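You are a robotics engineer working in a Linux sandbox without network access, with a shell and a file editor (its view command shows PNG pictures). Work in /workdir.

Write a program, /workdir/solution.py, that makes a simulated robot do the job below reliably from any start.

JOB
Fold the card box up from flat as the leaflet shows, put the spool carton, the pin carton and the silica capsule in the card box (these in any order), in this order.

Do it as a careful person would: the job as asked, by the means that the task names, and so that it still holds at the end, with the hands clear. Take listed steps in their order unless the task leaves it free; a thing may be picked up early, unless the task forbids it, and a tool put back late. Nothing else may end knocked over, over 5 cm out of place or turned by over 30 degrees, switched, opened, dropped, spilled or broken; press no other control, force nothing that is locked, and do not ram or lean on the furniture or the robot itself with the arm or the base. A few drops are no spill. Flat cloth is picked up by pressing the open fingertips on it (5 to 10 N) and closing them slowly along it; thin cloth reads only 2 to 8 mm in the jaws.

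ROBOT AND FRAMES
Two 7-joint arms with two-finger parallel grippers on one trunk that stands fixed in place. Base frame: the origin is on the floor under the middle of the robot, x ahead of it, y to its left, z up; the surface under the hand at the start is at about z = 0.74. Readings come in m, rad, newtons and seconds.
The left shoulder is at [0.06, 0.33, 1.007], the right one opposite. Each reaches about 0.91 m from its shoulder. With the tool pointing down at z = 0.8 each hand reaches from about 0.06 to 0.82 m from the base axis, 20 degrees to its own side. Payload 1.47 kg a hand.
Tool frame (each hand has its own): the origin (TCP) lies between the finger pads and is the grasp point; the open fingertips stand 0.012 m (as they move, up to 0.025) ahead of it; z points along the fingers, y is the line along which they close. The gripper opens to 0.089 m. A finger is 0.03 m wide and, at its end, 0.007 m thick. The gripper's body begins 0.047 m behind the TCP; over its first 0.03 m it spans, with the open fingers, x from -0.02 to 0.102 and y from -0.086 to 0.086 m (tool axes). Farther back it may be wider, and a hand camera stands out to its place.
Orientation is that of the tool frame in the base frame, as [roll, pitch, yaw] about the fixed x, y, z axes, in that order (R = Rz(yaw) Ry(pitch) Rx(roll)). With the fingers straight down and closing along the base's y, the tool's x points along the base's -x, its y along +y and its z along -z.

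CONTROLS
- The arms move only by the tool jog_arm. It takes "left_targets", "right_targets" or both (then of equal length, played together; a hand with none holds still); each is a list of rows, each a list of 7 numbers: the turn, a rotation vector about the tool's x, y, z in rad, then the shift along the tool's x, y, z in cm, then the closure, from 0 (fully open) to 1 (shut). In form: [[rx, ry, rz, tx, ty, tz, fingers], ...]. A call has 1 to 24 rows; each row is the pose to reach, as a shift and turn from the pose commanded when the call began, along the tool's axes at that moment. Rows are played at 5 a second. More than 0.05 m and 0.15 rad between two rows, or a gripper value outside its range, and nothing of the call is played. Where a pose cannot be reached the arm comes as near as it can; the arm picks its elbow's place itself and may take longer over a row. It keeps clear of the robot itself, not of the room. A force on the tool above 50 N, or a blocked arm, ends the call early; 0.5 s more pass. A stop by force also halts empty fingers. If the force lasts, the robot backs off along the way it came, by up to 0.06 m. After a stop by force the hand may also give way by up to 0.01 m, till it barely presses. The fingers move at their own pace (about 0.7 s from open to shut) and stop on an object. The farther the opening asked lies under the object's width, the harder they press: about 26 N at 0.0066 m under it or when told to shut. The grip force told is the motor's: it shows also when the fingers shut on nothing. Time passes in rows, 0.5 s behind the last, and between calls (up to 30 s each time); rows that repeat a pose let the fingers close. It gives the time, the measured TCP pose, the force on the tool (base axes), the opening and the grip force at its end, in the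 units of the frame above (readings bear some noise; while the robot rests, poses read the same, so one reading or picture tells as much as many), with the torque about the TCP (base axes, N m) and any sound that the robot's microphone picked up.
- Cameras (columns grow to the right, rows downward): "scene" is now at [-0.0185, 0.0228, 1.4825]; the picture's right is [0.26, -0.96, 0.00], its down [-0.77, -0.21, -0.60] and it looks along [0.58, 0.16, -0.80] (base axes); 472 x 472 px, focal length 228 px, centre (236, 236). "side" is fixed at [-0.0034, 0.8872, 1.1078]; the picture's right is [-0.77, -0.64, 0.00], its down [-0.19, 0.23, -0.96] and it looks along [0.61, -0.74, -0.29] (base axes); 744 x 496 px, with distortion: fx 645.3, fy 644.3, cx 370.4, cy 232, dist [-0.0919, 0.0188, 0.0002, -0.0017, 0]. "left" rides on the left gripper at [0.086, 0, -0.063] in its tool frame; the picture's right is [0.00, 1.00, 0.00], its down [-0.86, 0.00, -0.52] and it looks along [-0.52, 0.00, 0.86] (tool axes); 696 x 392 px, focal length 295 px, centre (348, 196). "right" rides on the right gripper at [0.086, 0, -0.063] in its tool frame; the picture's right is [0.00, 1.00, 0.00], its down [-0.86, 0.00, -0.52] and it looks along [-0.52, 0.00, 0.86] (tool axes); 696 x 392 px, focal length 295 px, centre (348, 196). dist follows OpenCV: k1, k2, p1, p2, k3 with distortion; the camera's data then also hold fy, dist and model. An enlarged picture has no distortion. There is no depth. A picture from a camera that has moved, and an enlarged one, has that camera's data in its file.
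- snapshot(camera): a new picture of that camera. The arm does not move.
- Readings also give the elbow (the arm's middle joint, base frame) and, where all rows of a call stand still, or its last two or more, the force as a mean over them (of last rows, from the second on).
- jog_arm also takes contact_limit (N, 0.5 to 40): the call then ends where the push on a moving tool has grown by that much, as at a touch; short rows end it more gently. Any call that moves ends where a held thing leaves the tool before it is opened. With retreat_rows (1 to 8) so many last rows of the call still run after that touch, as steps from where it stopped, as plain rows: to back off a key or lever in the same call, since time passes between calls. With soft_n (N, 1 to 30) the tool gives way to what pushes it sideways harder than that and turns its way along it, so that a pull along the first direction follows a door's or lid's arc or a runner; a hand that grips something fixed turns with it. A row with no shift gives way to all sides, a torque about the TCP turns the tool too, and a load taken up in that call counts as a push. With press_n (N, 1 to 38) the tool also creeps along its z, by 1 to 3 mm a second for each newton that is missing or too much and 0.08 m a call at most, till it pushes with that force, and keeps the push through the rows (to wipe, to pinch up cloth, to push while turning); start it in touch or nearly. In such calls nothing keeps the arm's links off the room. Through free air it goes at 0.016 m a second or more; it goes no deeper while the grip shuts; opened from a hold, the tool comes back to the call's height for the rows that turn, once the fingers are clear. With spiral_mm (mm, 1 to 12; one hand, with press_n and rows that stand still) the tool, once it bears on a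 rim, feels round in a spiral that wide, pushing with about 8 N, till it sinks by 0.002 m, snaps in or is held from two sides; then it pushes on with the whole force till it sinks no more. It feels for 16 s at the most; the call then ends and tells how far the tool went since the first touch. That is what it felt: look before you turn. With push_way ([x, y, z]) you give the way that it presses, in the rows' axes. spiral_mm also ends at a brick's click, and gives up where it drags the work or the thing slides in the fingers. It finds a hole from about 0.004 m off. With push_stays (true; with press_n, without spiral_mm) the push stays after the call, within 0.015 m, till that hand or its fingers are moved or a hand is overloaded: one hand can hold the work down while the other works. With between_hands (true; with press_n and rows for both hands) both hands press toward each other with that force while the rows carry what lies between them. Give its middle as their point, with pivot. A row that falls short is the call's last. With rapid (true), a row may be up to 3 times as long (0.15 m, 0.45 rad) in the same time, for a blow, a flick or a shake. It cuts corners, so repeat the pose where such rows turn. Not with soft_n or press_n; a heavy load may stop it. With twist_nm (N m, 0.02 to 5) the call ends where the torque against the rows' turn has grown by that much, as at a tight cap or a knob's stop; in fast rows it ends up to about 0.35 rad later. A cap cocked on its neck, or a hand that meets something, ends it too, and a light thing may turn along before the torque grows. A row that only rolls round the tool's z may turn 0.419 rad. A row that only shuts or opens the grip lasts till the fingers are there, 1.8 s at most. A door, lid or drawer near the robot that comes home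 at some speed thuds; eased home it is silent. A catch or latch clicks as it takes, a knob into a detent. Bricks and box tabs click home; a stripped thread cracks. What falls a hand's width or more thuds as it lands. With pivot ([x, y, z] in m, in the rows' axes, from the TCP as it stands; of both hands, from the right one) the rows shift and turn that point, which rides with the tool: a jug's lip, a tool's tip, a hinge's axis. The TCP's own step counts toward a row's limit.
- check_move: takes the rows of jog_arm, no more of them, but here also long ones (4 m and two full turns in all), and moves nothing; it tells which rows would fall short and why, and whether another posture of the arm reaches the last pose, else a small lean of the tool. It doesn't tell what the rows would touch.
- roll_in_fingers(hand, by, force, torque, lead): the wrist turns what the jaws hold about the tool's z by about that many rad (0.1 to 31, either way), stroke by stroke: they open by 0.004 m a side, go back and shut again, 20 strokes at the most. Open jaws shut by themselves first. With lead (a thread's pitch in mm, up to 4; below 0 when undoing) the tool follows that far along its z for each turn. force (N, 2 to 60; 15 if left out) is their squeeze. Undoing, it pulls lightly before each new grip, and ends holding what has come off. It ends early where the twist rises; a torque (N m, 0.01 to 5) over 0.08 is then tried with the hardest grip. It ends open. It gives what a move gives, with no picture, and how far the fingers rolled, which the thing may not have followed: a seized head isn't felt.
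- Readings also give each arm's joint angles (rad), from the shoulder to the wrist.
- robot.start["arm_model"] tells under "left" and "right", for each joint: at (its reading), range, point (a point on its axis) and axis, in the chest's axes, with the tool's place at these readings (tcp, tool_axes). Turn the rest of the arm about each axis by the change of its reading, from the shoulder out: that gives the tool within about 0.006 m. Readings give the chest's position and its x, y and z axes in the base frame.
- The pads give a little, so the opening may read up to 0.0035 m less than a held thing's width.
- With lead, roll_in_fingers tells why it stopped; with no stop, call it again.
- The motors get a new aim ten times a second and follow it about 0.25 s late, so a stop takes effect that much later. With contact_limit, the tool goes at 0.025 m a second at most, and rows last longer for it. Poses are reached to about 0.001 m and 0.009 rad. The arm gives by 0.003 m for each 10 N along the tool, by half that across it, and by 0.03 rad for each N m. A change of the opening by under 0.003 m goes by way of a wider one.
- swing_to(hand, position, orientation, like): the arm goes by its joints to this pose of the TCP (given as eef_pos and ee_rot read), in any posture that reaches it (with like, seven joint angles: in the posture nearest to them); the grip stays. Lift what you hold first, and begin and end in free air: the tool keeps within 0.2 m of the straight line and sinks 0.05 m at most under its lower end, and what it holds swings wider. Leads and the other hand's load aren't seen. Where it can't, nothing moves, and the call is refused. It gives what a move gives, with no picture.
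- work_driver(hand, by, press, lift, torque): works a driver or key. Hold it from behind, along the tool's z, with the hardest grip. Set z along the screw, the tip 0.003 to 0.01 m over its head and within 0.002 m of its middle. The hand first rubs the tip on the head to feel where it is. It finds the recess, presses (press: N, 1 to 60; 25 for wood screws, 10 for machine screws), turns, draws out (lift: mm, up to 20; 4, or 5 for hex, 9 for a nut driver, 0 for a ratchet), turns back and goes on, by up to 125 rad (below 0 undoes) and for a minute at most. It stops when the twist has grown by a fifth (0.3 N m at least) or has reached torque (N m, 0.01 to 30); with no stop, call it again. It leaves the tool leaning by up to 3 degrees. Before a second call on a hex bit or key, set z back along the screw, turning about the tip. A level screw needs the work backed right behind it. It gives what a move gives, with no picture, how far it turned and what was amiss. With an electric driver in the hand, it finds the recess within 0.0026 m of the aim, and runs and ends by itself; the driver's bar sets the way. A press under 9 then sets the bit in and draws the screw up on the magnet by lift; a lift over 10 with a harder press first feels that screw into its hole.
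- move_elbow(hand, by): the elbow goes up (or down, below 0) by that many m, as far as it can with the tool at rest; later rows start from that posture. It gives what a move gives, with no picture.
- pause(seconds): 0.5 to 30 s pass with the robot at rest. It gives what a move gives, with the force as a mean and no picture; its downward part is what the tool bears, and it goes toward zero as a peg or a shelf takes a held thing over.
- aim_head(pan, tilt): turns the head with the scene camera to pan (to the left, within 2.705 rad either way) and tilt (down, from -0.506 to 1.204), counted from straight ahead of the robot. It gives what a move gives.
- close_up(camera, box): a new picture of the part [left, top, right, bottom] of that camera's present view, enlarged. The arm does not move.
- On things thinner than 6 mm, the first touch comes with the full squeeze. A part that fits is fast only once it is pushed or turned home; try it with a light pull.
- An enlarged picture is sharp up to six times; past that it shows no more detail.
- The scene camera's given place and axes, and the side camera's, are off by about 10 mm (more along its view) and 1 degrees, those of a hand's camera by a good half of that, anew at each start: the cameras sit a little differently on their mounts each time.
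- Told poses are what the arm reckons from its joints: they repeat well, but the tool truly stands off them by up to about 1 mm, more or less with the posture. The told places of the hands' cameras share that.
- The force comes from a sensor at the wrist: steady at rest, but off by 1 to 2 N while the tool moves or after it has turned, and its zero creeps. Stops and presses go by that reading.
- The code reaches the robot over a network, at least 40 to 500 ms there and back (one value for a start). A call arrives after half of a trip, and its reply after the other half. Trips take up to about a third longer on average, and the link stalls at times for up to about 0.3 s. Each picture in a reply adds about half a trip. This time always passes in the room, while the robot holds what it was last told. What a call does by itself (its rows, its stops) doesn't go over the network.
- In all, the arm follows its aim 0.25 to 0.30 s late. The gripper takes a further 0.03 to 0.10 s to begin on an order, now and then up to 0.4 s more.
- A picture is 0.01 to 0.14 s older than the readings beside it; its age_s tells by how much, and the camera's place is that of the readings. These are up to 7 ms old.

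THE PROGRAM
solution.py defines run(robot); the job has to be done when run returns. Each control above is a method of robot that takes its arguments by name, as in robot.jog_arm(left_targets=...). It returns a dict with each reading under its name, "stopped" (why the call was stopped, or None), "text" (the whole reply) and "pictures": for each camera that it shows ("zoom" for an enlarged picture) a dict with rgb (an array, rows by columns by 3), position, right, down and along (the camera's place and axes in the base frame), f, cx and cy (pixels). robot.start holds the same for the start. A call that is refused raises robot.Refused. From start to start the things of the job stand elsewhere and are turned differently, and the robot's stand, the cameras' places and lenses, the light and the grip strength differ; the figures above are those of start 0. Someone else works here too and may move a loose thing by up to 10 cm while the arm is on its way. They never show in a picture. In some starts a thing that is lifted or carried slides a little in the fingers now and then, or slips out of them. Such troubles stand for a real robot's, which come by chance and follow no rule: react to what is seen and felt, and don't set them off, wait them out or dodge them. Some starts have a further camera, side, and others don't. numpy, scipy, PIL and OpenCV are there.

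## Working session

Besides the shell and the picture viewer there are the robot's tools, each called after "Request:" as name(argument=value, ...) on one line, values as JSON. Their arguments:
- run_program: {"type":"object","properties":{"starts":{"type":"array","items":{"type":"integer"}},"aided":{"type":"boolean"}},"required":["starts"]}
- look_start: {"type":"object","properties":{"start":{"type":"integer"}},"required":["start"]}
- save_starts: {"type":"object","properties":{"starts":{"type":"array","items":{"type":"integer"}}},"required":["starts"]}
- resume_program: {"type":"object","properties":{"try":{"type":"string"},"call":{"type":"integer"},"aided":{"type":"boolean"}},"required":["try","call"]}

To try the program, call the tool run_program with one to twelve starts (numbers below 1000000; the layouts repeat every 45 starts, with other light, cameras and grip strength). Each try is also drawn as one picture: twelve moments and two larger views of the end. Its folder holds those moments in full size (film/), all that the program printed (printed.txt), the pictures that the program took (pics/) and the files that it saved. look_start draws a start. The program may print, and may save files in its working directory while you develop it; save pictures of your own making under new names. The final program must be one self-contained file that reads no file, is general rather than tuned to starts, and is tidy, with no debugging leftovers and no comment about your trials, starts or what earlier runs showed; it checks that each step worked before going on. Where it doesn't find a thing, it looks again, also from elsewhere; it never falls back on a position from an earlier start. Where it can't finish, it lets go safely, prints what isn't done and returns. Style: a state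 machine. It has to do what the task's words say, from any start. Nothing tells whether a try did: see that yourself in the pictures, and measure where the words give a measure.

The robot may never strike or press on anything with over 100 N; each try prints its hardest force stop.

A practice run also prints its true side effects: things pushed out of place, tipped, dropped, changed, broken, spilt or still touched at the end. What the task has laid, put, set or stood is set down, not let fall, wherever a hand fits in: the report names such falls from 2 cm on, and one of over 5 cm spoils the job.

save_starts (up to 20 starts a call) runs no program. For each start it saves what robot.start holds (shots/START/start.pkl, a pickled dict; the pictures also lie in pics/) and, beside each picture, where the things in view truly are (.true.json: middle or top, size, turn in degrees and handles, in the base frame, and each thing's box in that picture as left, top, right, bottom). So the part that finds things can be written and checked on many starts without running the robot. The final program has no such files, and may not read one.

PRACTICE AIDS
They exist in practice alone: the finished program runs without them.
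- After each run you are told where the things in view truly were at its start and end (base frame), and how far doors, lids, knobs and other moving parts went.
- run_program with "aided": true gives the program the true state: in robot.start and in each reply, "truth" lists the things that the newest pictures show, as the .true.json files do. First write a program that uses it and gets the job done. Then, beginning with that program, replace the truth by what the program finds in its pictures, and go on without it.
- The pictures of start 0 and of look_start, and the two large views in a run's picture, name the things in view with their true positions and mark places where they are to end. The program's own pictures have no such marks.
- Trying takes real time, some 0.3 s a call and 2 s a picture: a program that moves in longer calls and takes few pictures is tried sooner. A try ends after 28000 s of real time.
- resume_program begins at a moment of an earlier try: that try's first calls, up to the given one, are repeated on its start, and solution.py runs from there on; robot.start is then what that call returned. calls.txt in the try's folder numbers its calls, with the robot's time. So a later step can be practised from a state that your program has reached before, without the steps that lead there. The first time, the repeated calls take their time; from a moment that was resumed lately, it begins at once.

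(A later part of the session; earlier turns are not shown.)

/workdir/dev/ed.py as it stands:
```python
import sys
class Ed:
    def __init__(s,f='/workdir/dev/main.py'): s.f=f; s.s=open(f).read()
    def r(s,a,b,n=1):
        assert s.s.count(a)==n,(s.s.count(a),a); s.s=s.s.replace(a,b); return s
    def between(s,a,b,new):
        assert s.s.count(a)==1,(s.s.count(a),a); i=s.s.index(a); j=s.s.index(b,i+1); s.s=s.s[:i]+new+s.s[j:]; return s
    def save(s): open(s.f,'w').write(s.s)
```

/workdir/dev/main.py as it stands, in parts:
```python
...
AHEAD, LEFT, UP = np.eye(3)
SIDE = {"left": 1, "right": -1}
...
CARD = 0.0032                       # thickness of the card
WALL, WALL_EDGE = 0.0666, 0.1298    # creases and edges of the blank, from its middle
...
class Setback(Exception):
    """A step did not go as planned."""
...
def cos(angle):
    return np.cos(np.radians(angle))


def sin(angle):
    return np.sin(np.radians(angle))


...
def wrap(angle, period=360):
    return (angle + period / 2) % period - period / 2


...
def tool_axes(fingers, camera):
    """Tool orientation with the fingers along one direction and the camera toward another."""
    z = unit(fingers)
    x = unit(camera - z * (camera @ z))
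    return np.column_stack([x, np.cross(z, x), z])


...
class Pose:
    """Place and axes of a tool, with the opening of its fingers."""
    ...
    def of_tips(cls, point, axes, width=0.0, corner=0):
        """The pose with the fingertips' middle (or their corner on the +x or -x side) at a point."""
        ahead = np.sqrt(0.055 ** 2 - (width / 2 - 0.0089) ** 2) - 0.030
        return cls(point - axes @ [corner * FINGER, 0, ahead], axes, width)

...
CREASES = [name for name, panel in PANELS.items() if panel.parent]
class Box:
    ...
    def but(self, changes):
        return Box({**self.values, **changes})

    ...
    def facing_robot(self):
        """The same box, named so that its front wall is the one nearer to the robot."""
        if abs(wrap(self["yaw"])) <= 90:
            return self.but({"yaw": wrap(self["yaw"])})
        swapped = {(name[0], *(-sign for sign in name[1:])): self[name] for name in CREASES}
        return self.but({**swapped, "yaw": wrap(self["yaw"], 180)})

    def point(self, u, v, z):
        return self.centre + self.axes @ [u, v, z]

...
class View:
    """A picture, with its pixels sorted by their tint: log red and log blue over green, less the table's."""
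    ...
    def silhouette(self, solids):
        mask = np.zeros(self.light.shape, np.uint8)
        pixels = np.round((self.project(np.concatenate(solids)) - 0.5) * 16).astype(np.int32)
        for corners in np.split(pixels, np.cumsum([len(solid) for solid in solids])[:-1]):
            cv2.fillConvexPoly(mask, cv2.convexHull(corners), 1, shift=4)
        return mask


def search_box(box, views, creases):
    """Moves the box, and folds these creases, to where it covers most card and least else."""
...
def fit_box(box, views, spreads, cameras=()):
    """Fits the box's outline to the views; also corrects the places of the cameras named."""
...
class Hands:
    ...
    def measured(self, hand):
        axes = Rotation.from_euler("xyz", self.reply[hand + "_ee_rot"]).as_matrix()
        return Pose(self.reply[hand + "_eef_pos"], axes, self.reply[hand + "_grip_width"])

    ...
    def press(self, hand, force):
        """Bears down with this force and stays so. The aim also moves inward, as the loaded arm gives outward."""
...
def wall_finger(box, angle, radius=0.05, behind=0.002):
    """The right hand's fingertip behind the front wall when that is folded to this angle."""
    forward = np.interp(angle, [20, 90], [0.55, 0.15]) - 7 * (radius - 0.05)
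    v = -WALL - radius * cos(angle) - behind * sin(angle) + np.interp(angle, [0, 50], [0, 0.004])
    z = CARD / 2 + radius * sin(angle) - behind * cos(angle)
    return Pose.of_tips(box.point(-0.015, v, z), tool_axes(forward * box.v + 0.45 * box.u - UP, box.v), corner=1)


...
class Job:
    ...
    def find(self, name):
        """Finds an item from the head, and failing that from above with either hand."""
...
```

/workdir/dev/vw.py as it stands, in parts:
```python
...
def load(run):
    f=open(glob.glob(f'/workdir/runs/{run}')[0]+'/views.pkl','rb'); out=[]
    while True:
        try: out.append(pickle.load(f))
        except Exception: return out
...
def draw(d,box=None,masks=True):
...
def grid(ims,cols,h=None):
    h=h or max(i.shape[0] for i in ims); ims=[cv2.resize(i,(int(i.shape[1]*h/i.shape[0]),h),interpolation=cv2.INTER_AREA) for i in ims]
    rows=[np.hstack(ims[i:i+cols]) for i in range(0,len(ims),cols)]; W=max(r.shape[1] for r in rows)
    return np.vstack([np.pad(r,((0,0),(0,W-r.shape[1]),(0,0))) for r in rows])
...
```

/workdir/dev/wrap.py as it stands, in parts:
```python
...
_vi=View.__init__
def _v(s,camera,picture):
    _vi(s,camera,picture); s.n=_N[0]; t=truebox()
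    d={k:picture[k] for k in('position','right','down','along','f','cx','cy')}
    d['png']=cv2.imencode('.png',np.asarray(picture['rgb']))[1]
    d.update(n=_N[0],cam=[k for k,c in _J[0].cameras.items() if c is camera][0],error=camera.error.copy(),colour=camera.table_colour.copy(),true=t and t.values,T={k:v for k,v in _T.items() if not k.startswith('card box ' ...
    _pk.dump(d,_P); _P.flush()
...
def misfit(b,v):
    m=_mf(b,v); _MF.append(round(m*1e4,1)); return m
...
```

```bash
cd /workdir && cat > dev/mv.sh <<'E'
#!/bin/bash
# mv.sh RUN a b [q]
awk -v a=$2 -v b=$3 '$1>=a && $1<=b' /workdir/runs/$1/moves.txt | if [ -z "$4" ]; then sed "s/ q\[[^]]*\]//g"; else cat; fi | sed 's/jog_arm \[\] //; s/  */ /g' | cut -c1-220; echo
E
chmod +x dev/mv.sh; dev/mv.sh 029_start36 86 91 q; dev/mv.sh 029_start22 85 89 q; dev/mv.sh 029_start7 136 140 q; dev/mv.sh 029_start7 149 153 q; grep -h -A3 "PRINT fold_wall" runs/029*/log.txt | grep obs | cut -c1-150; grep obs runs/029_start7/log.txt | sed -n '3,19p' | cut -c1-70;  grep obs runs/029_start36/log.txt | tail -2 | cut -c1-190;
```

```text
86 137.3 l [0.484 0.0561 0.7712] F[0.2 0. 0.6] w0.0000 q[0.4 0.4 0.1 2.2 0.7 0.4 1.4] | r [0.3065 0.0113 0.7984] F[0.2 0.2 0.1] w0.0000 q[ 0.8 0.1 0.2 2.8 0.2 -0.3 0.8]
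87 139.6 l [0.4832 0.0567 0.7708] F[ 1.6 -2.4 14.4] w0.0000 q[0.4 0.4 0.1 2.2 0.8 0.4 1.4]
88 141.1 l [0.4831 0.0568 0.7707] F[-0.1 -2.5 21.5] w0.0000 q[0.4 0.4 0.1 2.2 0.8 0.4 1.4]
89 146.5 r [0.3908 0.0106 0.8107] F[-4.3 0.5 0.2] w0.0000 q[-0.4 0.4 1. 2.5 -0.4 0.1 1. ]
90 149.0 r [0.428 0.0118 0.7972] F[-1.5 -0.4 2.7] w0.0000 q[-0.3 0.5 0.9 2.4 -0.5 0.1 1. ]
91 150.4 r [0.4282 0.012 0.9076] F[ 0.2 0. -0.1] w0.0000 q[-0.9 0.4 1.6 2.4 -0.2 0.4 0.8]

85 120.0 l [0.387 0.0614 0.7714] F[ 1.1 -1.5 0.8] w0.0000 q[0.6 0.2 0.1 2.5 1. 0.4 1.3] | r [0.2072 0.0228 0.7984] F[ 1.5 -0.6 0.1] w0.0000 q[-0.3 -0.3 1.6 2.9 -0.1 -0.3 1.6]
86 122.3 l [0.3864 0.0613 0.7705] F[ 0.1 -3. 19.3] w0.0000 q[0.6 0.2 0.1 2.5 1. 0.3 1.3]
87 128.7 r [0.2915 0.019 0.8118] F[-2.8 -0.8 0.4] w0.0000 q[-1.3 -0.4 1.9 2.5 -1.7 -0.6 2.6]
88 131.3 r [0.3313 0.0174 0.7962] F[-0.1 -0.8 2.6] w0.0000 q[-1.5 -0.6 2. 2.4 -1.6 -0.7 2.5]
89 132.7 r [0.3311 0.0179 0.9086] F[ 1.5 -0.5 0. ] w0.0000 q[-1.2 -0.5 1.6 2.2 -2. -0.9 3. ]

136 272.0 l [0.4765 0.0723 0.7704] F[ 2.5 -2.8 15.6] w0.0000 q[0.4 0.3 0.1 2.3 0.8 0.4 1.3]
137 273.6 l [0.4764 0.0724 0.7703] F[ 1.9 -3.3 20.9] w0.0000 q[0.4 0.3 0.1 2.3 0.8 0.4 1.3]
138 280.5 r [0.383 0.0291 0.8119] F[-4.6 0.5 0.6] w0.0000 q[-1.7 -0.7 2.1 2.1 -1.7 -0.8 2.6]
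139 283.5 r [0.4234 0.0289 0.796 ] F[-2.6 -0.1 2.5] w0.0000 q[-1.8 -0.8 2.1 2. -1.6 -0.9 2.6]
140 285.2 r [0.4232 0.0297 0.9078] F[-0.4 0.4 0.4] w0.0000 q[-1.7 -0.7 1.9 1.9 -1.9 -1.1 2.9]

149 310.8 l [0.4981 0.0735 0.7713] F[ 1.8 -1.9 0.1] w0.0000 q[0.4 0.4 0.1 2.2 0.7 0.5 1.4] | r [0.3233 0.0203 0.8566] F[-0.2 0.2 0. ] w0.0000 q[ 1.4 -0.1 -0.4 2.7 0.3 -0. 0.6]
150 313.3 l [0.4978 0.0735 0.7704] F[ 3. -4.3 14.9] w0.0000 q[0.4 0.4 0.1 2.2 0.8 0.4 1.4]
151 314.9 l [0.4977 0.0735 0.7703] F[ 0.9 -3.2 22.1] w0.0000 q[0.4 0.4 0.1 2.2 0.8 0.4 1.4]
152 320.6 r [0.4467 0.0265 0.7978] F[-1.8 -0.4 3.6] w0.0000 q[ 1.3 0.4 -0.6 2.2 1.2 0.4 -0.3]
153 322.4 r [0.4466 0.0265 0.9073] F[0.1 0.6 0.7] w0.0000 q[ 1.4 0.1 -0.7 2.3 0.7 0.5 0.1]

  [95] obs [2.5, 0.2] 0.4s (0.396,0.039,-0.2) err(-0.0,0.2,-0.2) Wf=69/70
  [110] obs [1.8, 0.1] 0.6s (0.395,0.041,0.0) err(0.2,0.4,-0.2) Wf=95/95 Elf=-44/-44 Erf=-43/-44
  [97] obs [1.8, 0.1] 0.5s (0.493,0.037,2.9) err(-1.2,0.1,0.0) Wf=71/69
  [112] obs [0.7, 0.2] 0.5s (0.494,0.039,3.3) err(-0.8,0.1,0.2) Wf=96/95 Elf=-41/-42 Erf=-42/-42
  [146] obs [2.1, 0.3] 0.4s (0.488,0.053,3.3) err(-0.4,-1.3,-0.8) Wf=57/70 Wb=90/88 Elb=-33/-33 Erb=-33/-33
  [159] obs [3.3, 0.3] 0.5s (0.506,0.053,5.8) err(-0.6,-1.5,-0.8) Wf=57/74 Wb=89/88 Elb=-34/-33 Erb=-32/-33
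  [174] obs [1.8, 0.2] 0.7s (0.507,0.055,6.7) err(-0.7,-1.3,-0.8) Wf=93/92 Wb=89/88 Elf=-31/-31 Elb=-34/-33 Erf=-31/-31 Erb=-33/-33
  [45] obs [0.0] 0.2s (0.546,0.219,-36.4) err(-0.2,-1.6,-0.6) 
  [49] obs [0.0] 0.2s (0.546,0.219,-36.5) err(-0.4,-1.6,-0.8) 
  [54] obs [0.2] 0.4s (0.498,0.081,-16.6) err(-2.3,-1.4,-0.8) 
  [56] obs [0.0] 0.3s (0.498,0.081,-16.5) err(-2.3,-1.4,-0.7) 
  [60] obs [0.1] 0.3s (0.477,0.057,-5.4) err(-2.9,-1.4,-0.6) 
  [62] obs [0.3] 0.2s (0.477,0.058,-5.4) err(-3.0,-1.3,-0.7) 
  [66] obs [0.2] 0.3s (0.473,0.056,-3.2) err(-2.9,-1.4,-0.6) 
  [68] obs [0.2] 0.2s (0.473,0.056,-3.1) err(-3.0,-1.5,-0.6) 
  [72] obs [0.3] 0.3s (0.472,0.055,-2.8) err(-2.9,-1.4,-0.8) 
  [74] obs [0.3] 0.3s (0.472,0.055,-2.8) err(-2.9,-1.3,-0.8) 
  [78] obs [0.4] 0.3s (0.471,0.055,-2.4) err(-3.0,-1.2,-0.8) 
  [80] obs [0.4] 0.2s (0.471,0.055,-2.4) err(-3.0,-1.2,-0.8) 
  [84] obs [0.2] 0.3s (0.470,0.055,-2.1) err(-3.4,-1.2,-0.7) 
  [86] obs [0.2] 0.3s (0.470,0.055,-2.0) err(-3.5,-1.2,-0.7) 
  [90] obs [0.2] 0.3s (0.469,0.055,-1.8) err(-3.1,-1.1,-0.9) 
  [96] obs [1.7, 0.4] 0.3s (0.470,0.055,-1.8) err(-1.9,-1.1,-0.9) 
  [111] obs [1.8, 0.3] 0.6s (0.468,0.057,-1.6) err(-2.4,-1.2,-0.8) Wf=
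  [274] obs [2.3, 0.0] 0.3s (0.460,0.039,1.3) err(-0.9,0.9,0.2) Wf=88/88 Wb=88/88 Elf=-32/-33 Elb=-42/-41 Erf=-31/-33 Erb=-41/-41
  [279] obs [13.5, 0.0, 13.5, 0.0] 1.6s (0.460,0.039,1.3) err(0.3,0.9,0.1) Wf=88/88 Wb=88/88 Elf=-32/-33 Elb=-42/-41 Erf=-31/-33 Erb=-41/-41
```

```bash
cd /workdir && python3 dev/vw.py 029_start36 m 1 392 278
```

```text
(no output)
```

View /workdir/dev/m.png

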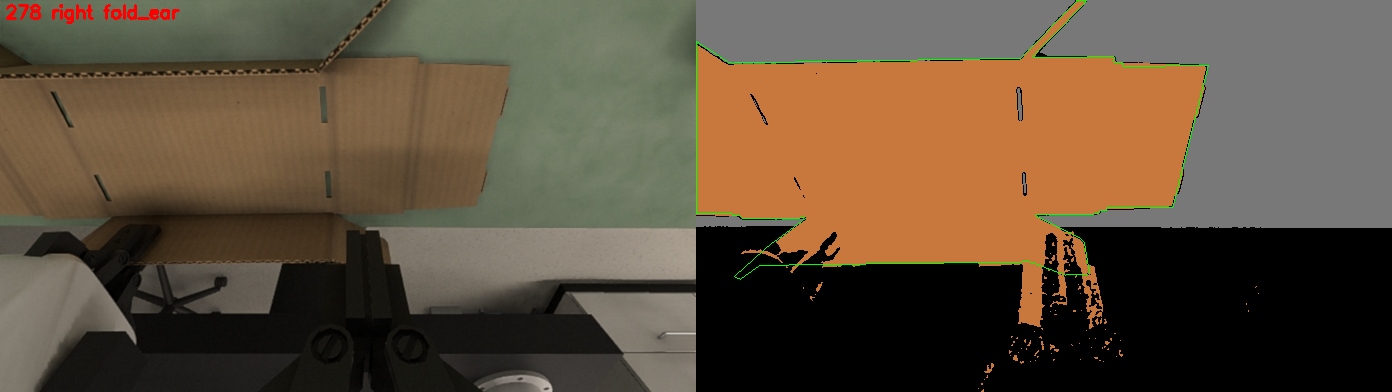

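```bash
cd /workdir && python3 - <<'E'
import sys; sys.path.insert(0,'/workdir/dev')
from ed import Ed
e=Ed()
e.r('''    def turn_to(self, other):''','''    def fingers(self):
        """The corners of a block round each finger."""
        sections = ((0.028, -0.002, 0.012), (0.0, -0.002, 0.02), (-0.035, -0.012, 0.035))
        return [np.array([self.place + self.axes @ [x, side * (self.width / 2 + y), z]
                          for z, *ys in sections for y in ys for x in (-0.018, 0.018)]) for side in (-1, 1)]

    def turn_to(self, other):''')
e.r('''    """A picture, with its pixels sorted by their tint: log red and log blue over green, less the table's."""

    def __init__(self, camera, picture):''','''    """A picture, with its pixels sorted by their tint: log red and log blue over green, less the table's.

    The black fingers take on the tint of what is near them, so they count as neither card nor table.
    """

    def __init__(self, camera, picture, fingers):''')
e.r('''        self.card = np.clip(warmth / 0.46, 0, 1) * (warmth < 0.95)
        self.table = np.linalg.norm(self.tint, axis=2) < 0.09
''','''        free = self.silhouette(fingers) == 0
        self.card = np.clip(warmth / 0.46, 0, 1) * (warmth < 0.95) * free
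        self.table = (np.linalg.norm(self.tint, axis=2) < 0.09) & free
''')
e.r('''    def reach(self, hand, points):''','''    def fingers(self):
        return [finger for hand in SIDE for finger in self.measured(hand).fingers()]

    def reach(self, hand, points):''')
e.r('''        return View(self.cameras[camera], self.robot.snapshot(camera=camera)["pictures"][camera])''','''        reply = self.robot.snapshot(camera=camera)
        return View(self.cameras[camera], reply["pictures"][camera], self.hands.fingers())''')
e.r('''reply["pictures"]["zoom"])''','''reply["pictures"]["zoom"], self.hands.fingers())''')
e.between("        for changes, creases in (({}, unsure)","    def find(self, name)",'''
        def fitted(start, creases):
            box = search_box(start, views, creases)
            box = fit_box(box, views, {name: 8 if name in creases else 4 if abs(box[name]) > 10 else 0.5
                                       for name in CREASES})
            return max(misfit(box, view) for view in views), box

        fits = [fitted(self.box, unsure)]
        if fits[0][0] > 6e-4:
            fits.append(fitted(self.box.but(otherwise or {}), [name for name in CREASES if name[0] != "top"]))
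        area, box = fits[-1] if fits[-1][0] < 0.8 * fits[0][0] else fits[0]
        if area > 25e-4:
            raise Setback("the box does not look as it should")
        self.box = box.facing_robot()
        return self.box

''')
e.r("max(misfit(self.box, view) for view in views) > 6e-4:","max(misfit(self.box, view) for view in views) > 12e-4:")
e.r('''(("x", 0.005), ("y", 0.012), ("yaw", 2))''','''(("x", 0.006), ("y", 0.012), ("yaw", 3))''')
e.r("min(1.1, 0.2 / length)","min(1.05 + 0.004 / length, 0.2 / length)")
e.r("over = 161 if box[wall] < 60 else 168","over = 156 if box[wall] < 78 else 163")
e.r('hands.press("left", 22)','hands.press("left", 26)')
e.between("def wall_finger","def ear_finger",'''def wall_finger(box, angle, radius=0.05, behind=0.002):
    """The right hand's fingertip behind the front wall when that is folded to this angle.

    Where it has to bear down, it also draws toward the crease, so that the blank is not shoved away.
    """
    forward = np.interp(angle, [20, 90], [0.55, 0.15]) - 7 * (radius - 0.05)
    drawn = np.interp(angle, [125, 155], [0, 0.005])
    v = -WALL - radius * cos(angle) - behind * sin(angle) + np.interp(angle, [0, 50], [0, 0.003]) - drawn
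    z = CARD / 2 + radius * sin(angle) - behind * cos(angle) - drawn
    return Pose.of_tips(box.point(-0.015 - drawn, v, z), tool_axes(forward * box.v + 0.45 * box.u - UP, box.v), corner=1)


''')
e.save()
w=Ed('/workdir/dev/wrap.py'); w.r("def _v(s,camera,picture):\n    _vi(s,camera,picture)","def _v(s,camera,picture,*a):\n    _vi(s,camera,picture,*a)").save()
w=Ed('/workdir/dev/vw.py'); w.r("v=M.View(c,p)","v=M.View(c,p,[f for h in d['hands'].values() for f in M.Pose(*h).fingers()])").save()
E
python3 - <<'E'
import sys; sys.path.insert(0,'/workdir/dev')
from vw import *
D=load('029_start36'); E=load('029_start22')
cv2.imwrite('/workdir/dev/m.png',grid([draw(d) for d in D if d['n'] in (278,273)]+[draw(d) for d in E if d['n'] in (383,) or d['state']=='pack' and d['cam']=='right' and d['hands']['right'][2]<0.045][:4],2,196))
E
```

```text
(no output)
```

View /workdir/dev/m.png

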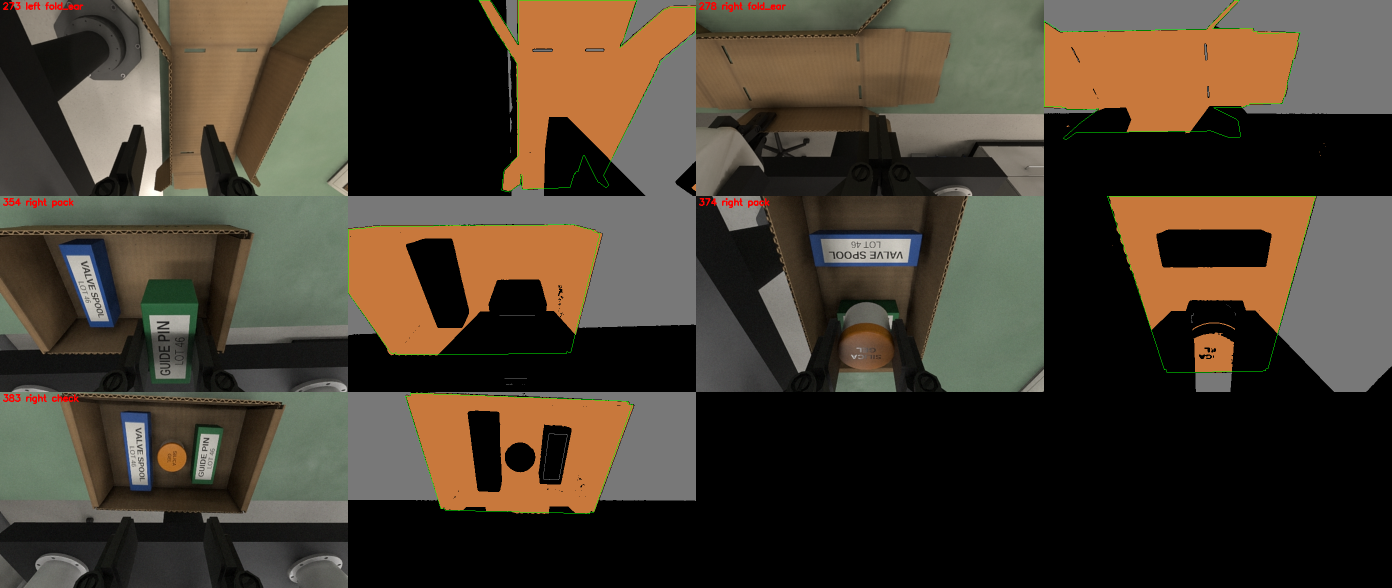

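```bash
cd /workdir && wc -l dev/main.py && sed -n 1,420p dev/main.py
```

```text
1252 dev/main.py
"""Folds the card box up from flat and puts the two cartons and the capsule into it.

The flat blank is slid over the table's front edge so that a finger gets under a long
wall. Lengths are in metres and angles in degrees. In the box's own frame u runs along
its length to the robot's left, v away from the robot and z up from the table.
"""
import re
from collections import Counter

import cv2
import numpy as np
from scipy.optimize import least_squares
from scipy.spatial.transform import Rotation

TABLE_Z = 0.74
AHEAD, LEFT, UP = np.eye(3)
SIDE = {"left": 1, "right": -1}
OTHER = {"left": "right", "right": "left"}
FRONT, BACK = -1, 1

OPEN = 0.0888                       # widest opening of a gripper
FINGER = 0.015                      # half the width of a finger
CLEAR = 0.17                        # height from which a hand may swing over the work

CARD = 0.0032                       # thickness of the card
WALL, WALL_EDGE = 0.0666, 0.1298    # creases and edges of the blank, from its middle
EAR, EAR_TIP = 0.1049, 0.1678
OUTER, TOP, INNER, INNER_EDGE = 0.1083, 0.1713, 0.1781, 0.2403
RIM = TOP - OUTER + CARD            # height of the folded box

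CAPSULE = "silica capsule"
ITEMS = {                           # length, width, height; tint; place along u in the box
    "spool carton": {"size": (0.108, 0.032, 0.032), "tint": (-0.37, 0.64), "place": 0.047},
    "pin carton": {"size": (0.080, 0.032, 0.032), "tint": (-0.55, -0.33), "place": -0.047},
    CAPSULE: {"size": (0.040, 0.040, 0.034), "tint": (0.63, -0.82), "place": 0.0},
}
CAP_HEIGHT = 0.010


class Setback(Exception):
    """A step did not go as planned."""


# ---------------------------------------------------------------- geometry

def cos(angle):
    return np.cos(np.radians(angle))


def sin(angle):
    return np.sin(np.radians(angle))


def unit(vector):
    return np.asarray(vector, float) / np.linalg.norm(vector)


def level(angle):
    """The level direction with this bearing."""
    return AHEAD * cos(angle) + LEFT * sin(angle)


def bearing(vector):
    return np.degrees(np.arctan2(vector[1], vector[0]))


def wrap(angle, period=360):
    return (angle + period / 2) % period - period / 2


def span(start, end, step):
    return np.linspace(start, end, 2 + int(abs(end - start) / step))


def rotation(axis, angle):
    return Rotation.from_rotvec(unit(axis) * np.radians(angle)).as_matrix()


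def tool_axes(fingers, camera):
    """Tool orientation with the fingers along one direction and the camera toward another."""
    z = unit(fingers)
    x = unit(camera - z * (camera @ z))
    return np.column_stack([x, np.cross(z, x), z])


def beyond(local, half_length, half_width):
    """How far points lie outside a rectangle round their origin."""
    return np.linalg.norm(np.maximum(np.abs(local[..., :2]) - [half_length, half_width], 0), axis=-1)


class Pose:
    """Place and axes of a tool, with the opening of its fingers."""

    def __init__(self, place, axes, width):
        self.place, self.axes, self.width = np.asarray(place, float), axes, width

    @classmethod
    def of_tips(cls, point, axes, width=0.0, corner=0):
        """The pose with the fingertips' middle (or their corner on the +x or -x side) at a point."""
        ahead = np.sqrt(0.055 ** 2 - (width / 2 - 0.0089) ** 2) - 0.030
        return cls(point - axes @ [corner * FINGER, 0, ahead], axes, width)

    def shifted(self, by):
        return Pose(self.place + by, self.axes, self.width)

    def raised(self, by):
        return self.shifted(UP * by)

    def opened(self, width):
        return Pose(self.place, self.axes, width)

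    def turned(self, pivot, axis, angle):
        turn = rotation(axis, angle)
        return Pose(pivot + turn @ (self.place - pivot), turn @ self.axes, self.width)

    def fingers(self):
        """The corners of a block round each finger."""
        sections = ((0.028, -0.002, 0.012), (0.0, -0.002, 0.02), (-0.035, -0.012, 0.035))
        return [np.array([self.place + self.axes @ [x, side * (self.width / 2 + y), z]
                          for z, *ys in sections for y in ys for x in (-0.018, 0.018)]) for side in (-1, 1)]

    def turn_to(self, other):
        return Rotation.from_matrix(self.axes.T @ other.axes).as_rotvec()

    def toward(self, other, part):
        return Pose(self.place + (other.place - self.place) * part,
                    self.axes @ Rotation.from_rotvec(self.turn_to(other) * part).as_matrix(),
                    self.width + (other.width - self.width) * part)


# ---------------------------------------------------------------- the box and the items

class Panel:
    """A flat piece of the blank, hinged to its parent by a crease."""

    def __init__(self, corners, parent=None, outward=None, crease=0.0):
        self.parent, self.outward, self.crease = parent, outward, crease
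        corners = np.column_stack([corners, np.zeros(len(corners))])
        faces = np.array([-UP, UP])[:, None] * CARD / 2
        self.solid = (corners + faces).reshape(-1, 3)
        points, tangents = [], []
        for start, end in zip(corners, np.roll(corners, -1, axis=0)):
            count = max(1, round(np.linalg.norm(end - start) / 0.008))
            points += [start + (end - start) * (i + 0.5) / count for i in range(count)]
            tangents += [unit(end - start) * 0.001] * count
        points = np.array(points)
        # For each point of the edge: lower face, upper face, a step along the edge, the panel's middle.
        self.edge = np.stack([*(points + faces), points + faces[0] + tangents,
                              np.broadcast_to(corners.mean(0), points.shape)], axis=1)


def make_panels():
    def strip(start, end, half):
        return np.array([(start, -half), (end, -half), (end, half), (start, half)])

    panels = {"floor": Panel(strip(-OUTER, OUTER, WALL))}
    ear = np.array([(EAR, 0.070), (0.164, 0.070), (EAR_TIP, 0.074), (EAR_TIP, 0.1125),
                    (0.1435, 0.125), (EAR, 0.128)])
    for wall in (FRONT, BACK):
        panels["wall", wall] = Panel(strip(WALL, WALL_EDGE, EAR)[:, ::-1] * wall, "floor", (0, wall, 0), WALL)
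    for end in SIDE.values():
        out = (end, 0, 0)
        for wall in (FRONT, BACK):
            panels["ear", end, wall] = Panel(ear * [end, wall], ("wall", wall), out, EAR)
        panels["outer", end] = Panel(strip(OUTER, TOP, 0.0682) * end, "floor", out, OUTER)
        panels["top", end] = Panel(strip(TOP, INNER, 0.064) * end, ("outer", end), out, TOP)
        panels["inner", end] = Panel(strip(INNER, INNER_EDGE, 0.0613) * end, ("top", end), out, INNER)
    return panels


PANELS = make_panels()
CREASES = [name for name, panel in PANELS.items() if panel.parent]


class Box:
    """Where the box lies ("x", "y", "yaw") and how far each crease is folded."""

    def __init__(self, values):
        self.values = {**dict.fromkeys(CREASES, 0.0), **values}
        self.centre = np.array([self["x"], self["y"], TABLE_Z])
        self.u, self.v = level(self["yaw"] + 90), level(self["yaw"])
        self.axes = np.column_stack([self.u, self.v, UP])

    def __getitem__(self, name):
        return self.values[name]

    def but(self, changes):
        return Box({**self.values, **changes})

    def toward(self, other, part):
        return self.but({key: self[key] + (other[key] - self[key]) * part for key in ("x", "y", "yaw")})

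    def facing_robot(self):
        """The same box, named so that its front wall is the one nearer to the robot."""
        if abs(wrap(self["yaw"])) <= 90:
            return self.but({"yaw": wrap(self["yaw"])})
        swapped = {(name[0], *(-sign for sign in name[1:])): self[name] for name in CREASES}
        return self.but({**swapped, "yaw": wrap(self["yaw"], 180)})

    def point(self, u, v, z):
        return self.centre + self.axes @ [u, v, z]

    def local(self, points):
        return (points - self.centre) @ self.axes

    def folded(self, part):
        """The "solid" or the "edge" points of every panel, in the base frame."""
        frames = {"floor": (self.axes, self.point(0, 0, CARD / 2))}
        for name in CREASES:
            panel, angle = PANELS[name], self[name]
            out = np.array(panel.outward)
            lift = np.outer(UP, out) - np.outer(out, UP)
            fold = np.eye(3) + sin(angle) * lift + (1 - cos(angle)) * lift @ lift
            axes, origin = frames[panel.parent]
            frames[name] = (axes @ fold, origin + axes @ (out - fold @ out) * panel.crease)
        return [getattr(PANELS[name], part) @ axes.T + origin for name, (axes, origin) in frames.items()]


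class Item:
    """A thing to pack: the middle of its underside and the bearing of its length."""

    def __init__(self, name, foot, yaw):
        self.name, self.foot, self.yaw = name, np.asarray(foot, float), yaw
        self.length, self.width, self.height = ITEMS[name]["size"]
        self.axes = rotation(UP, yaw)

    def solid(self, coloured=False):
        """Its corners; with coloured, only those of the part that bears its tint."""
        if self.name == CAPSULE:
            plan = [level(angle) * self.width / 2 for angle in range(0, 360, 15)]
        else:
            plan = [self.axes @ [a * self.length / 2, b * self.width / 2, 0] for a in (-1, 0, 1) for b in (-1, 1)]
        low = self.height - CAP_HEIGHT if coloured and self.name == CAPSULE else 0
        return np.array([self.foot + corner + UP * z for corner in plan for z in (low, self.height)])

    def distance(self, points):
        return beyond((points - self.foot) @ self.axes, self.length / 2, self.width / 2)


# ---------------------------------------------------------------- pictures

def sample(image, pixels):
    """The image's values at these (column, row) places; 0 outside it."""
    grid = (pixels.reshape(len(pixels), -1, 2) - 0.5).astype(np.float32)
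    return cv2.remap(image.astype(np.float32), grid, None, cv2.INTER_LINEAR).reshape(pixels.shape[:-1])


def disc(radius):
    return cv2.getStructuringElement(cv2.MORPH_ELLIPSE, (2 * max(1, round(radius)) + 1,) * 2)


class Camera:
    """What has been learnt about a camera: how it is off its told place, and the table's colour in it."""

    def __init__(self, turn, shift):
        self.spread = np.repeat([turn, shift], 3)
        self.error = np.zeros(6)
        self.table_colour = None


class View:
    """A picture, with its pixels sorted by their tint: log red and log blue over green, less the table's.

    The black fingers take on the tint of what is near them, so they count as neither card nor table.
    """

    def __init__(self, camera, picture, fingers):
        self.camera = camera
        self.place = np.array(picture["position"], float)
        self.axes = np.column_stack([picture["right"], picture["down"], picture["along"]])
        self.focal, self.centre = picture["f"], np.array([picture["cx"], picture["cy"]])
        logs = np.log(cv2.GaussianBlur(np.asarray(picture["rgb"], np.float32), (0, 0), 0.8) + 4)
        self.light = logs.mean(axis=2)
        colour = logs[..., ::2] - logs[..., 1:2]
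        if camera.table_colour is None:
            lit = colour[self.light > np.median(self.light) - 0.6]
            greenest = np.argsort(lit.sum(axis=1))[:len(lit) // 14]
            camera.table_colour = np.median(lit[greenest], axis=0)
        near = np.linalg.norm(colour - camera.table_colour, axis=2) < 0.04
        if near.mean() > 0.04:
            camera.table_colour = np.median(colour[near], axis=0)
        self.tint = colour - camera.table_colour
        warmth = self.tint[..., 0] - self.tint[..., 1]
        free = self.silhouette(fingers) == 0
        self.card = np.clip(warmth / 0.46, 0, 1) * (warmth < 0.95) * free
        self.table = (np.linalg.norm(self.tint, axis=2) < 0.09) & free
        if self.table.any():
            self.table &= self.light > np.median(self.light[self.table]) - 0.8

    def true_frame(self):
        error = self.camera.error
        return self.place + self.axes @ error[3:], self.axes @ Rotation.from_rotvec(error[:3]).as_matrix()

    def project(self, points):
        place, axes = self.true_frame()
        local = (points - place) @ axes
        return self.centre + self.focal * local[..., :2] / np.maximum(local[..., 2:], 0.01)

    def ground(self, pixels, height=0.0):
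        """Where the rays through these pixels meet a level plane over the table."""
        place, axes = self.true_frame()
        rays = np.column_stack([(pixels - self.centre) / self.focal, np.ones(len(pixels))]) @ axes.T
        return place + rays * ((TABLE_Z + height - place[2]) / np.minimum(rays[:, 2:], -0.01))

    def scale(self, point):
        """Pixels per metre at a point."""
        return self.focal / np.linalg.norm(point - self.place)

    def silhouette(self, solids):
        mask = np.zeros(self.light.shape, np.uint8)
        pixels = np.round((self.project(np.concatenate(solids)) - 0.5) * 16).astype(np.int32)
        for corners in np.split(pixels, np.cumsum([len(solid) for solid in solids])[:-1]):
            cv2.fillConvexPoly(mask, cv2.convexHull(corners), 1, shift=4)
        return mask


def search_box(box, views, creases):
    """Moves the box, and folds these creases, to where it covers most card and least else."""
    gains = [(np.where(view.card > 0.5, 1, np.where(view.table, -1, -0.1))
              / view.scale(box.centre) ** 2).astype(np.float32) for view in views]
    expected = box

    def merit(trial):
        solids = trial.folded("solid")
        cover = sum(gain[view.silhouette(solids) > 0].sum() for view, gain in zip(views, gains))
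        return cover - 3e-6 * sum(abs(trial[name] - expected[name]) for name in creases)

    for size in (4, 2, 1):
        steps = {"x": 0.004 * size, "y": 0.004 * size, "yaw": 1.5 * size}
        for _ in range(40):
            best = max([box] + [box.but({key: box[key] + sign * step})
                                for key, step in steps.items() for sign in (-1, 1)], key=merit)
            if best is box:
                break
            box = best
        for name in creases:
            box = max([box] + [box.but({name: angle}) for angle in range(-48, 110, 8)], key=merit)
    return box


def match_outline(box, view, reach):
    """Pairs points of the box's outline with the card's border in a view.

    Gives their indices among the edge points, their outward normals and the border's pixels.
    """
    pixels = view.project(np.concatenate(box.folded("edge")))
    normals = (pixels[:, 2] - pixels[:, 0])[:, ::-1] * [1, -1]
    normals /= np.linalg.norm(normals, axis=1, keepdims=True) + 1e-9
    out = np.einsum("nfi,ni->nf", pixels[:, :2] - pixels[:, 3:], normals)
    sign = np.sign(out.sum(axis=1, keepdims=True))
    normals, faces = normals * sign, np.argmax(out * sign, axis=1)
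    rows = np.arange(len(faces))
    start = pixels[rows, faces]
    size = int(reach * view.scale(box.centre)) + 5
    profile = sample(view.card, start[:, None] + normals[:, None] * np.arange(-size, size + 1)[:, None]) - 0.5
    last = np.clip(np.argmax(np.cumsum(profile, axis=1), axis=1), 2, 2 * size - 3)
    inside, outside = profile[rows, last], profile[rows, last + 1]
    border = start + normals * (last - size + inside / np.maximum(inside - outside, 1e-6))[:, None]
    good = ((inside > 0) & (outside <= 0) & (profile[rows, last - 2] - profile[rows, last + 3] > 0.5)
            & (sample(view.silhouette(box.folded("solid")), start + 2.5 * normals) < 0.1)
            & np.all((border > 5) & (border < np.array(view.card.shape[::-1]) - 5), axis=1))
    return (rows[good], faces[good]), normals[good], border[good]


def fit_box(box, views, spreads, cameras=()):
    """Fits the box's outline to the views; also corrects the places of the cameras named."""
    spreads = {"x": 0.02, "y": 0.02, "yaw": 5.0, **spreads}
    start = np.concatenate([[box[key] for key in spreads], *(np.zeros(6) for _ in cameras)])
    spread = np.concatenate([list(spreads.values()), *(camera.spread for camera in cameras)])

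    def apply(steps):
        values = start + steps * spread
        for camera, error in zip(cameras, values[len(spreads):].reshape(-1, 6)):
            camera.error = error
        return box.but(dict(zip(spreads, values)))

    def misses(steps):
        edges = np.concatenate(apply(steps).folded("edge"))
        gaps = np.concatenate([np.sum((view.project(edges[index]) - border) * normals, axis=1)
                               for view, (index, normals, border) in zip(views, matches)])
        return np.concatenate([np.sign(gaps) * soft * np.sqrt(np.log1p((gaps / soft) ** 2)), 2 * steps])

    steps = np.zeros(len(start))
    for reach in (0.03, 0.015) * bool(cameras) + (0.012, 0.006, 0.003):
        matches = [match_outline(apply(steps), view, reach) for view in views]
        soft = reach * 400
        steps = least_squares(misses, steps, max_nfev=10).x
    return apply(steps)


def misfit(box, view):
    """The area in which a view gainsays the box: table where card should be, or its card elsewhere."""
    scale = view.scale(box.centre)
    drawn = view.silhouette(box.folded("solid"))
    card = cv2.morphologyEx((view.card > 0.5).astype(np.uint8), cv2.MORPH_OPEN, disc(0.002 * scale))
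    labels = cv2.connectedComponents(card)[1]
    own = np.isin(labels, labels[(drawn & card) > 0])
    margin = disc(0.005 * scale)
    wrong = (own & (cv2.dilate(drawn, margin) == 0)) | (view.table & (cv2.erode(drawn, margin) > 0))
    return wrong.sum() / scale ** 2


def find_blank(view):
    """The flat blank in a view of the table, or None."""
    count, labels, stats, _ = cv2.connectedComponentsWithStats(
        cv2.morphologyEx((view.card > 0.5).astype(np.uint8), cv2.MORPH_OPEN, disc(1)))
    if count < 2:
        return None
    pixels = np.argwhere(labels == 1 + np.argmax(stats[1:, cv2.CC_STAT_AREA]))[:, ::-1] + 0.5
    points = view.ground(pixels)[:, :2]
    x, y = points.mean(axis=0)
    across = np.linalg.eigh(np.cov(points.T))[1][:, 0]
    box = search_box(Box({"x": x, "y": y, "yaw": wrap(bearing(across), 180)}), [view], [])
    covered = view.card[view.silhouette(box.folded("solid")) > 0]
    return box if covered.size and covered.mean() > 0.6 else None


def find_item(name, view, height=0.0):
    """The item in a view, found by its tint and its outline, or None."""
    tint = np.array(ITEMS[name]["tint"])
```

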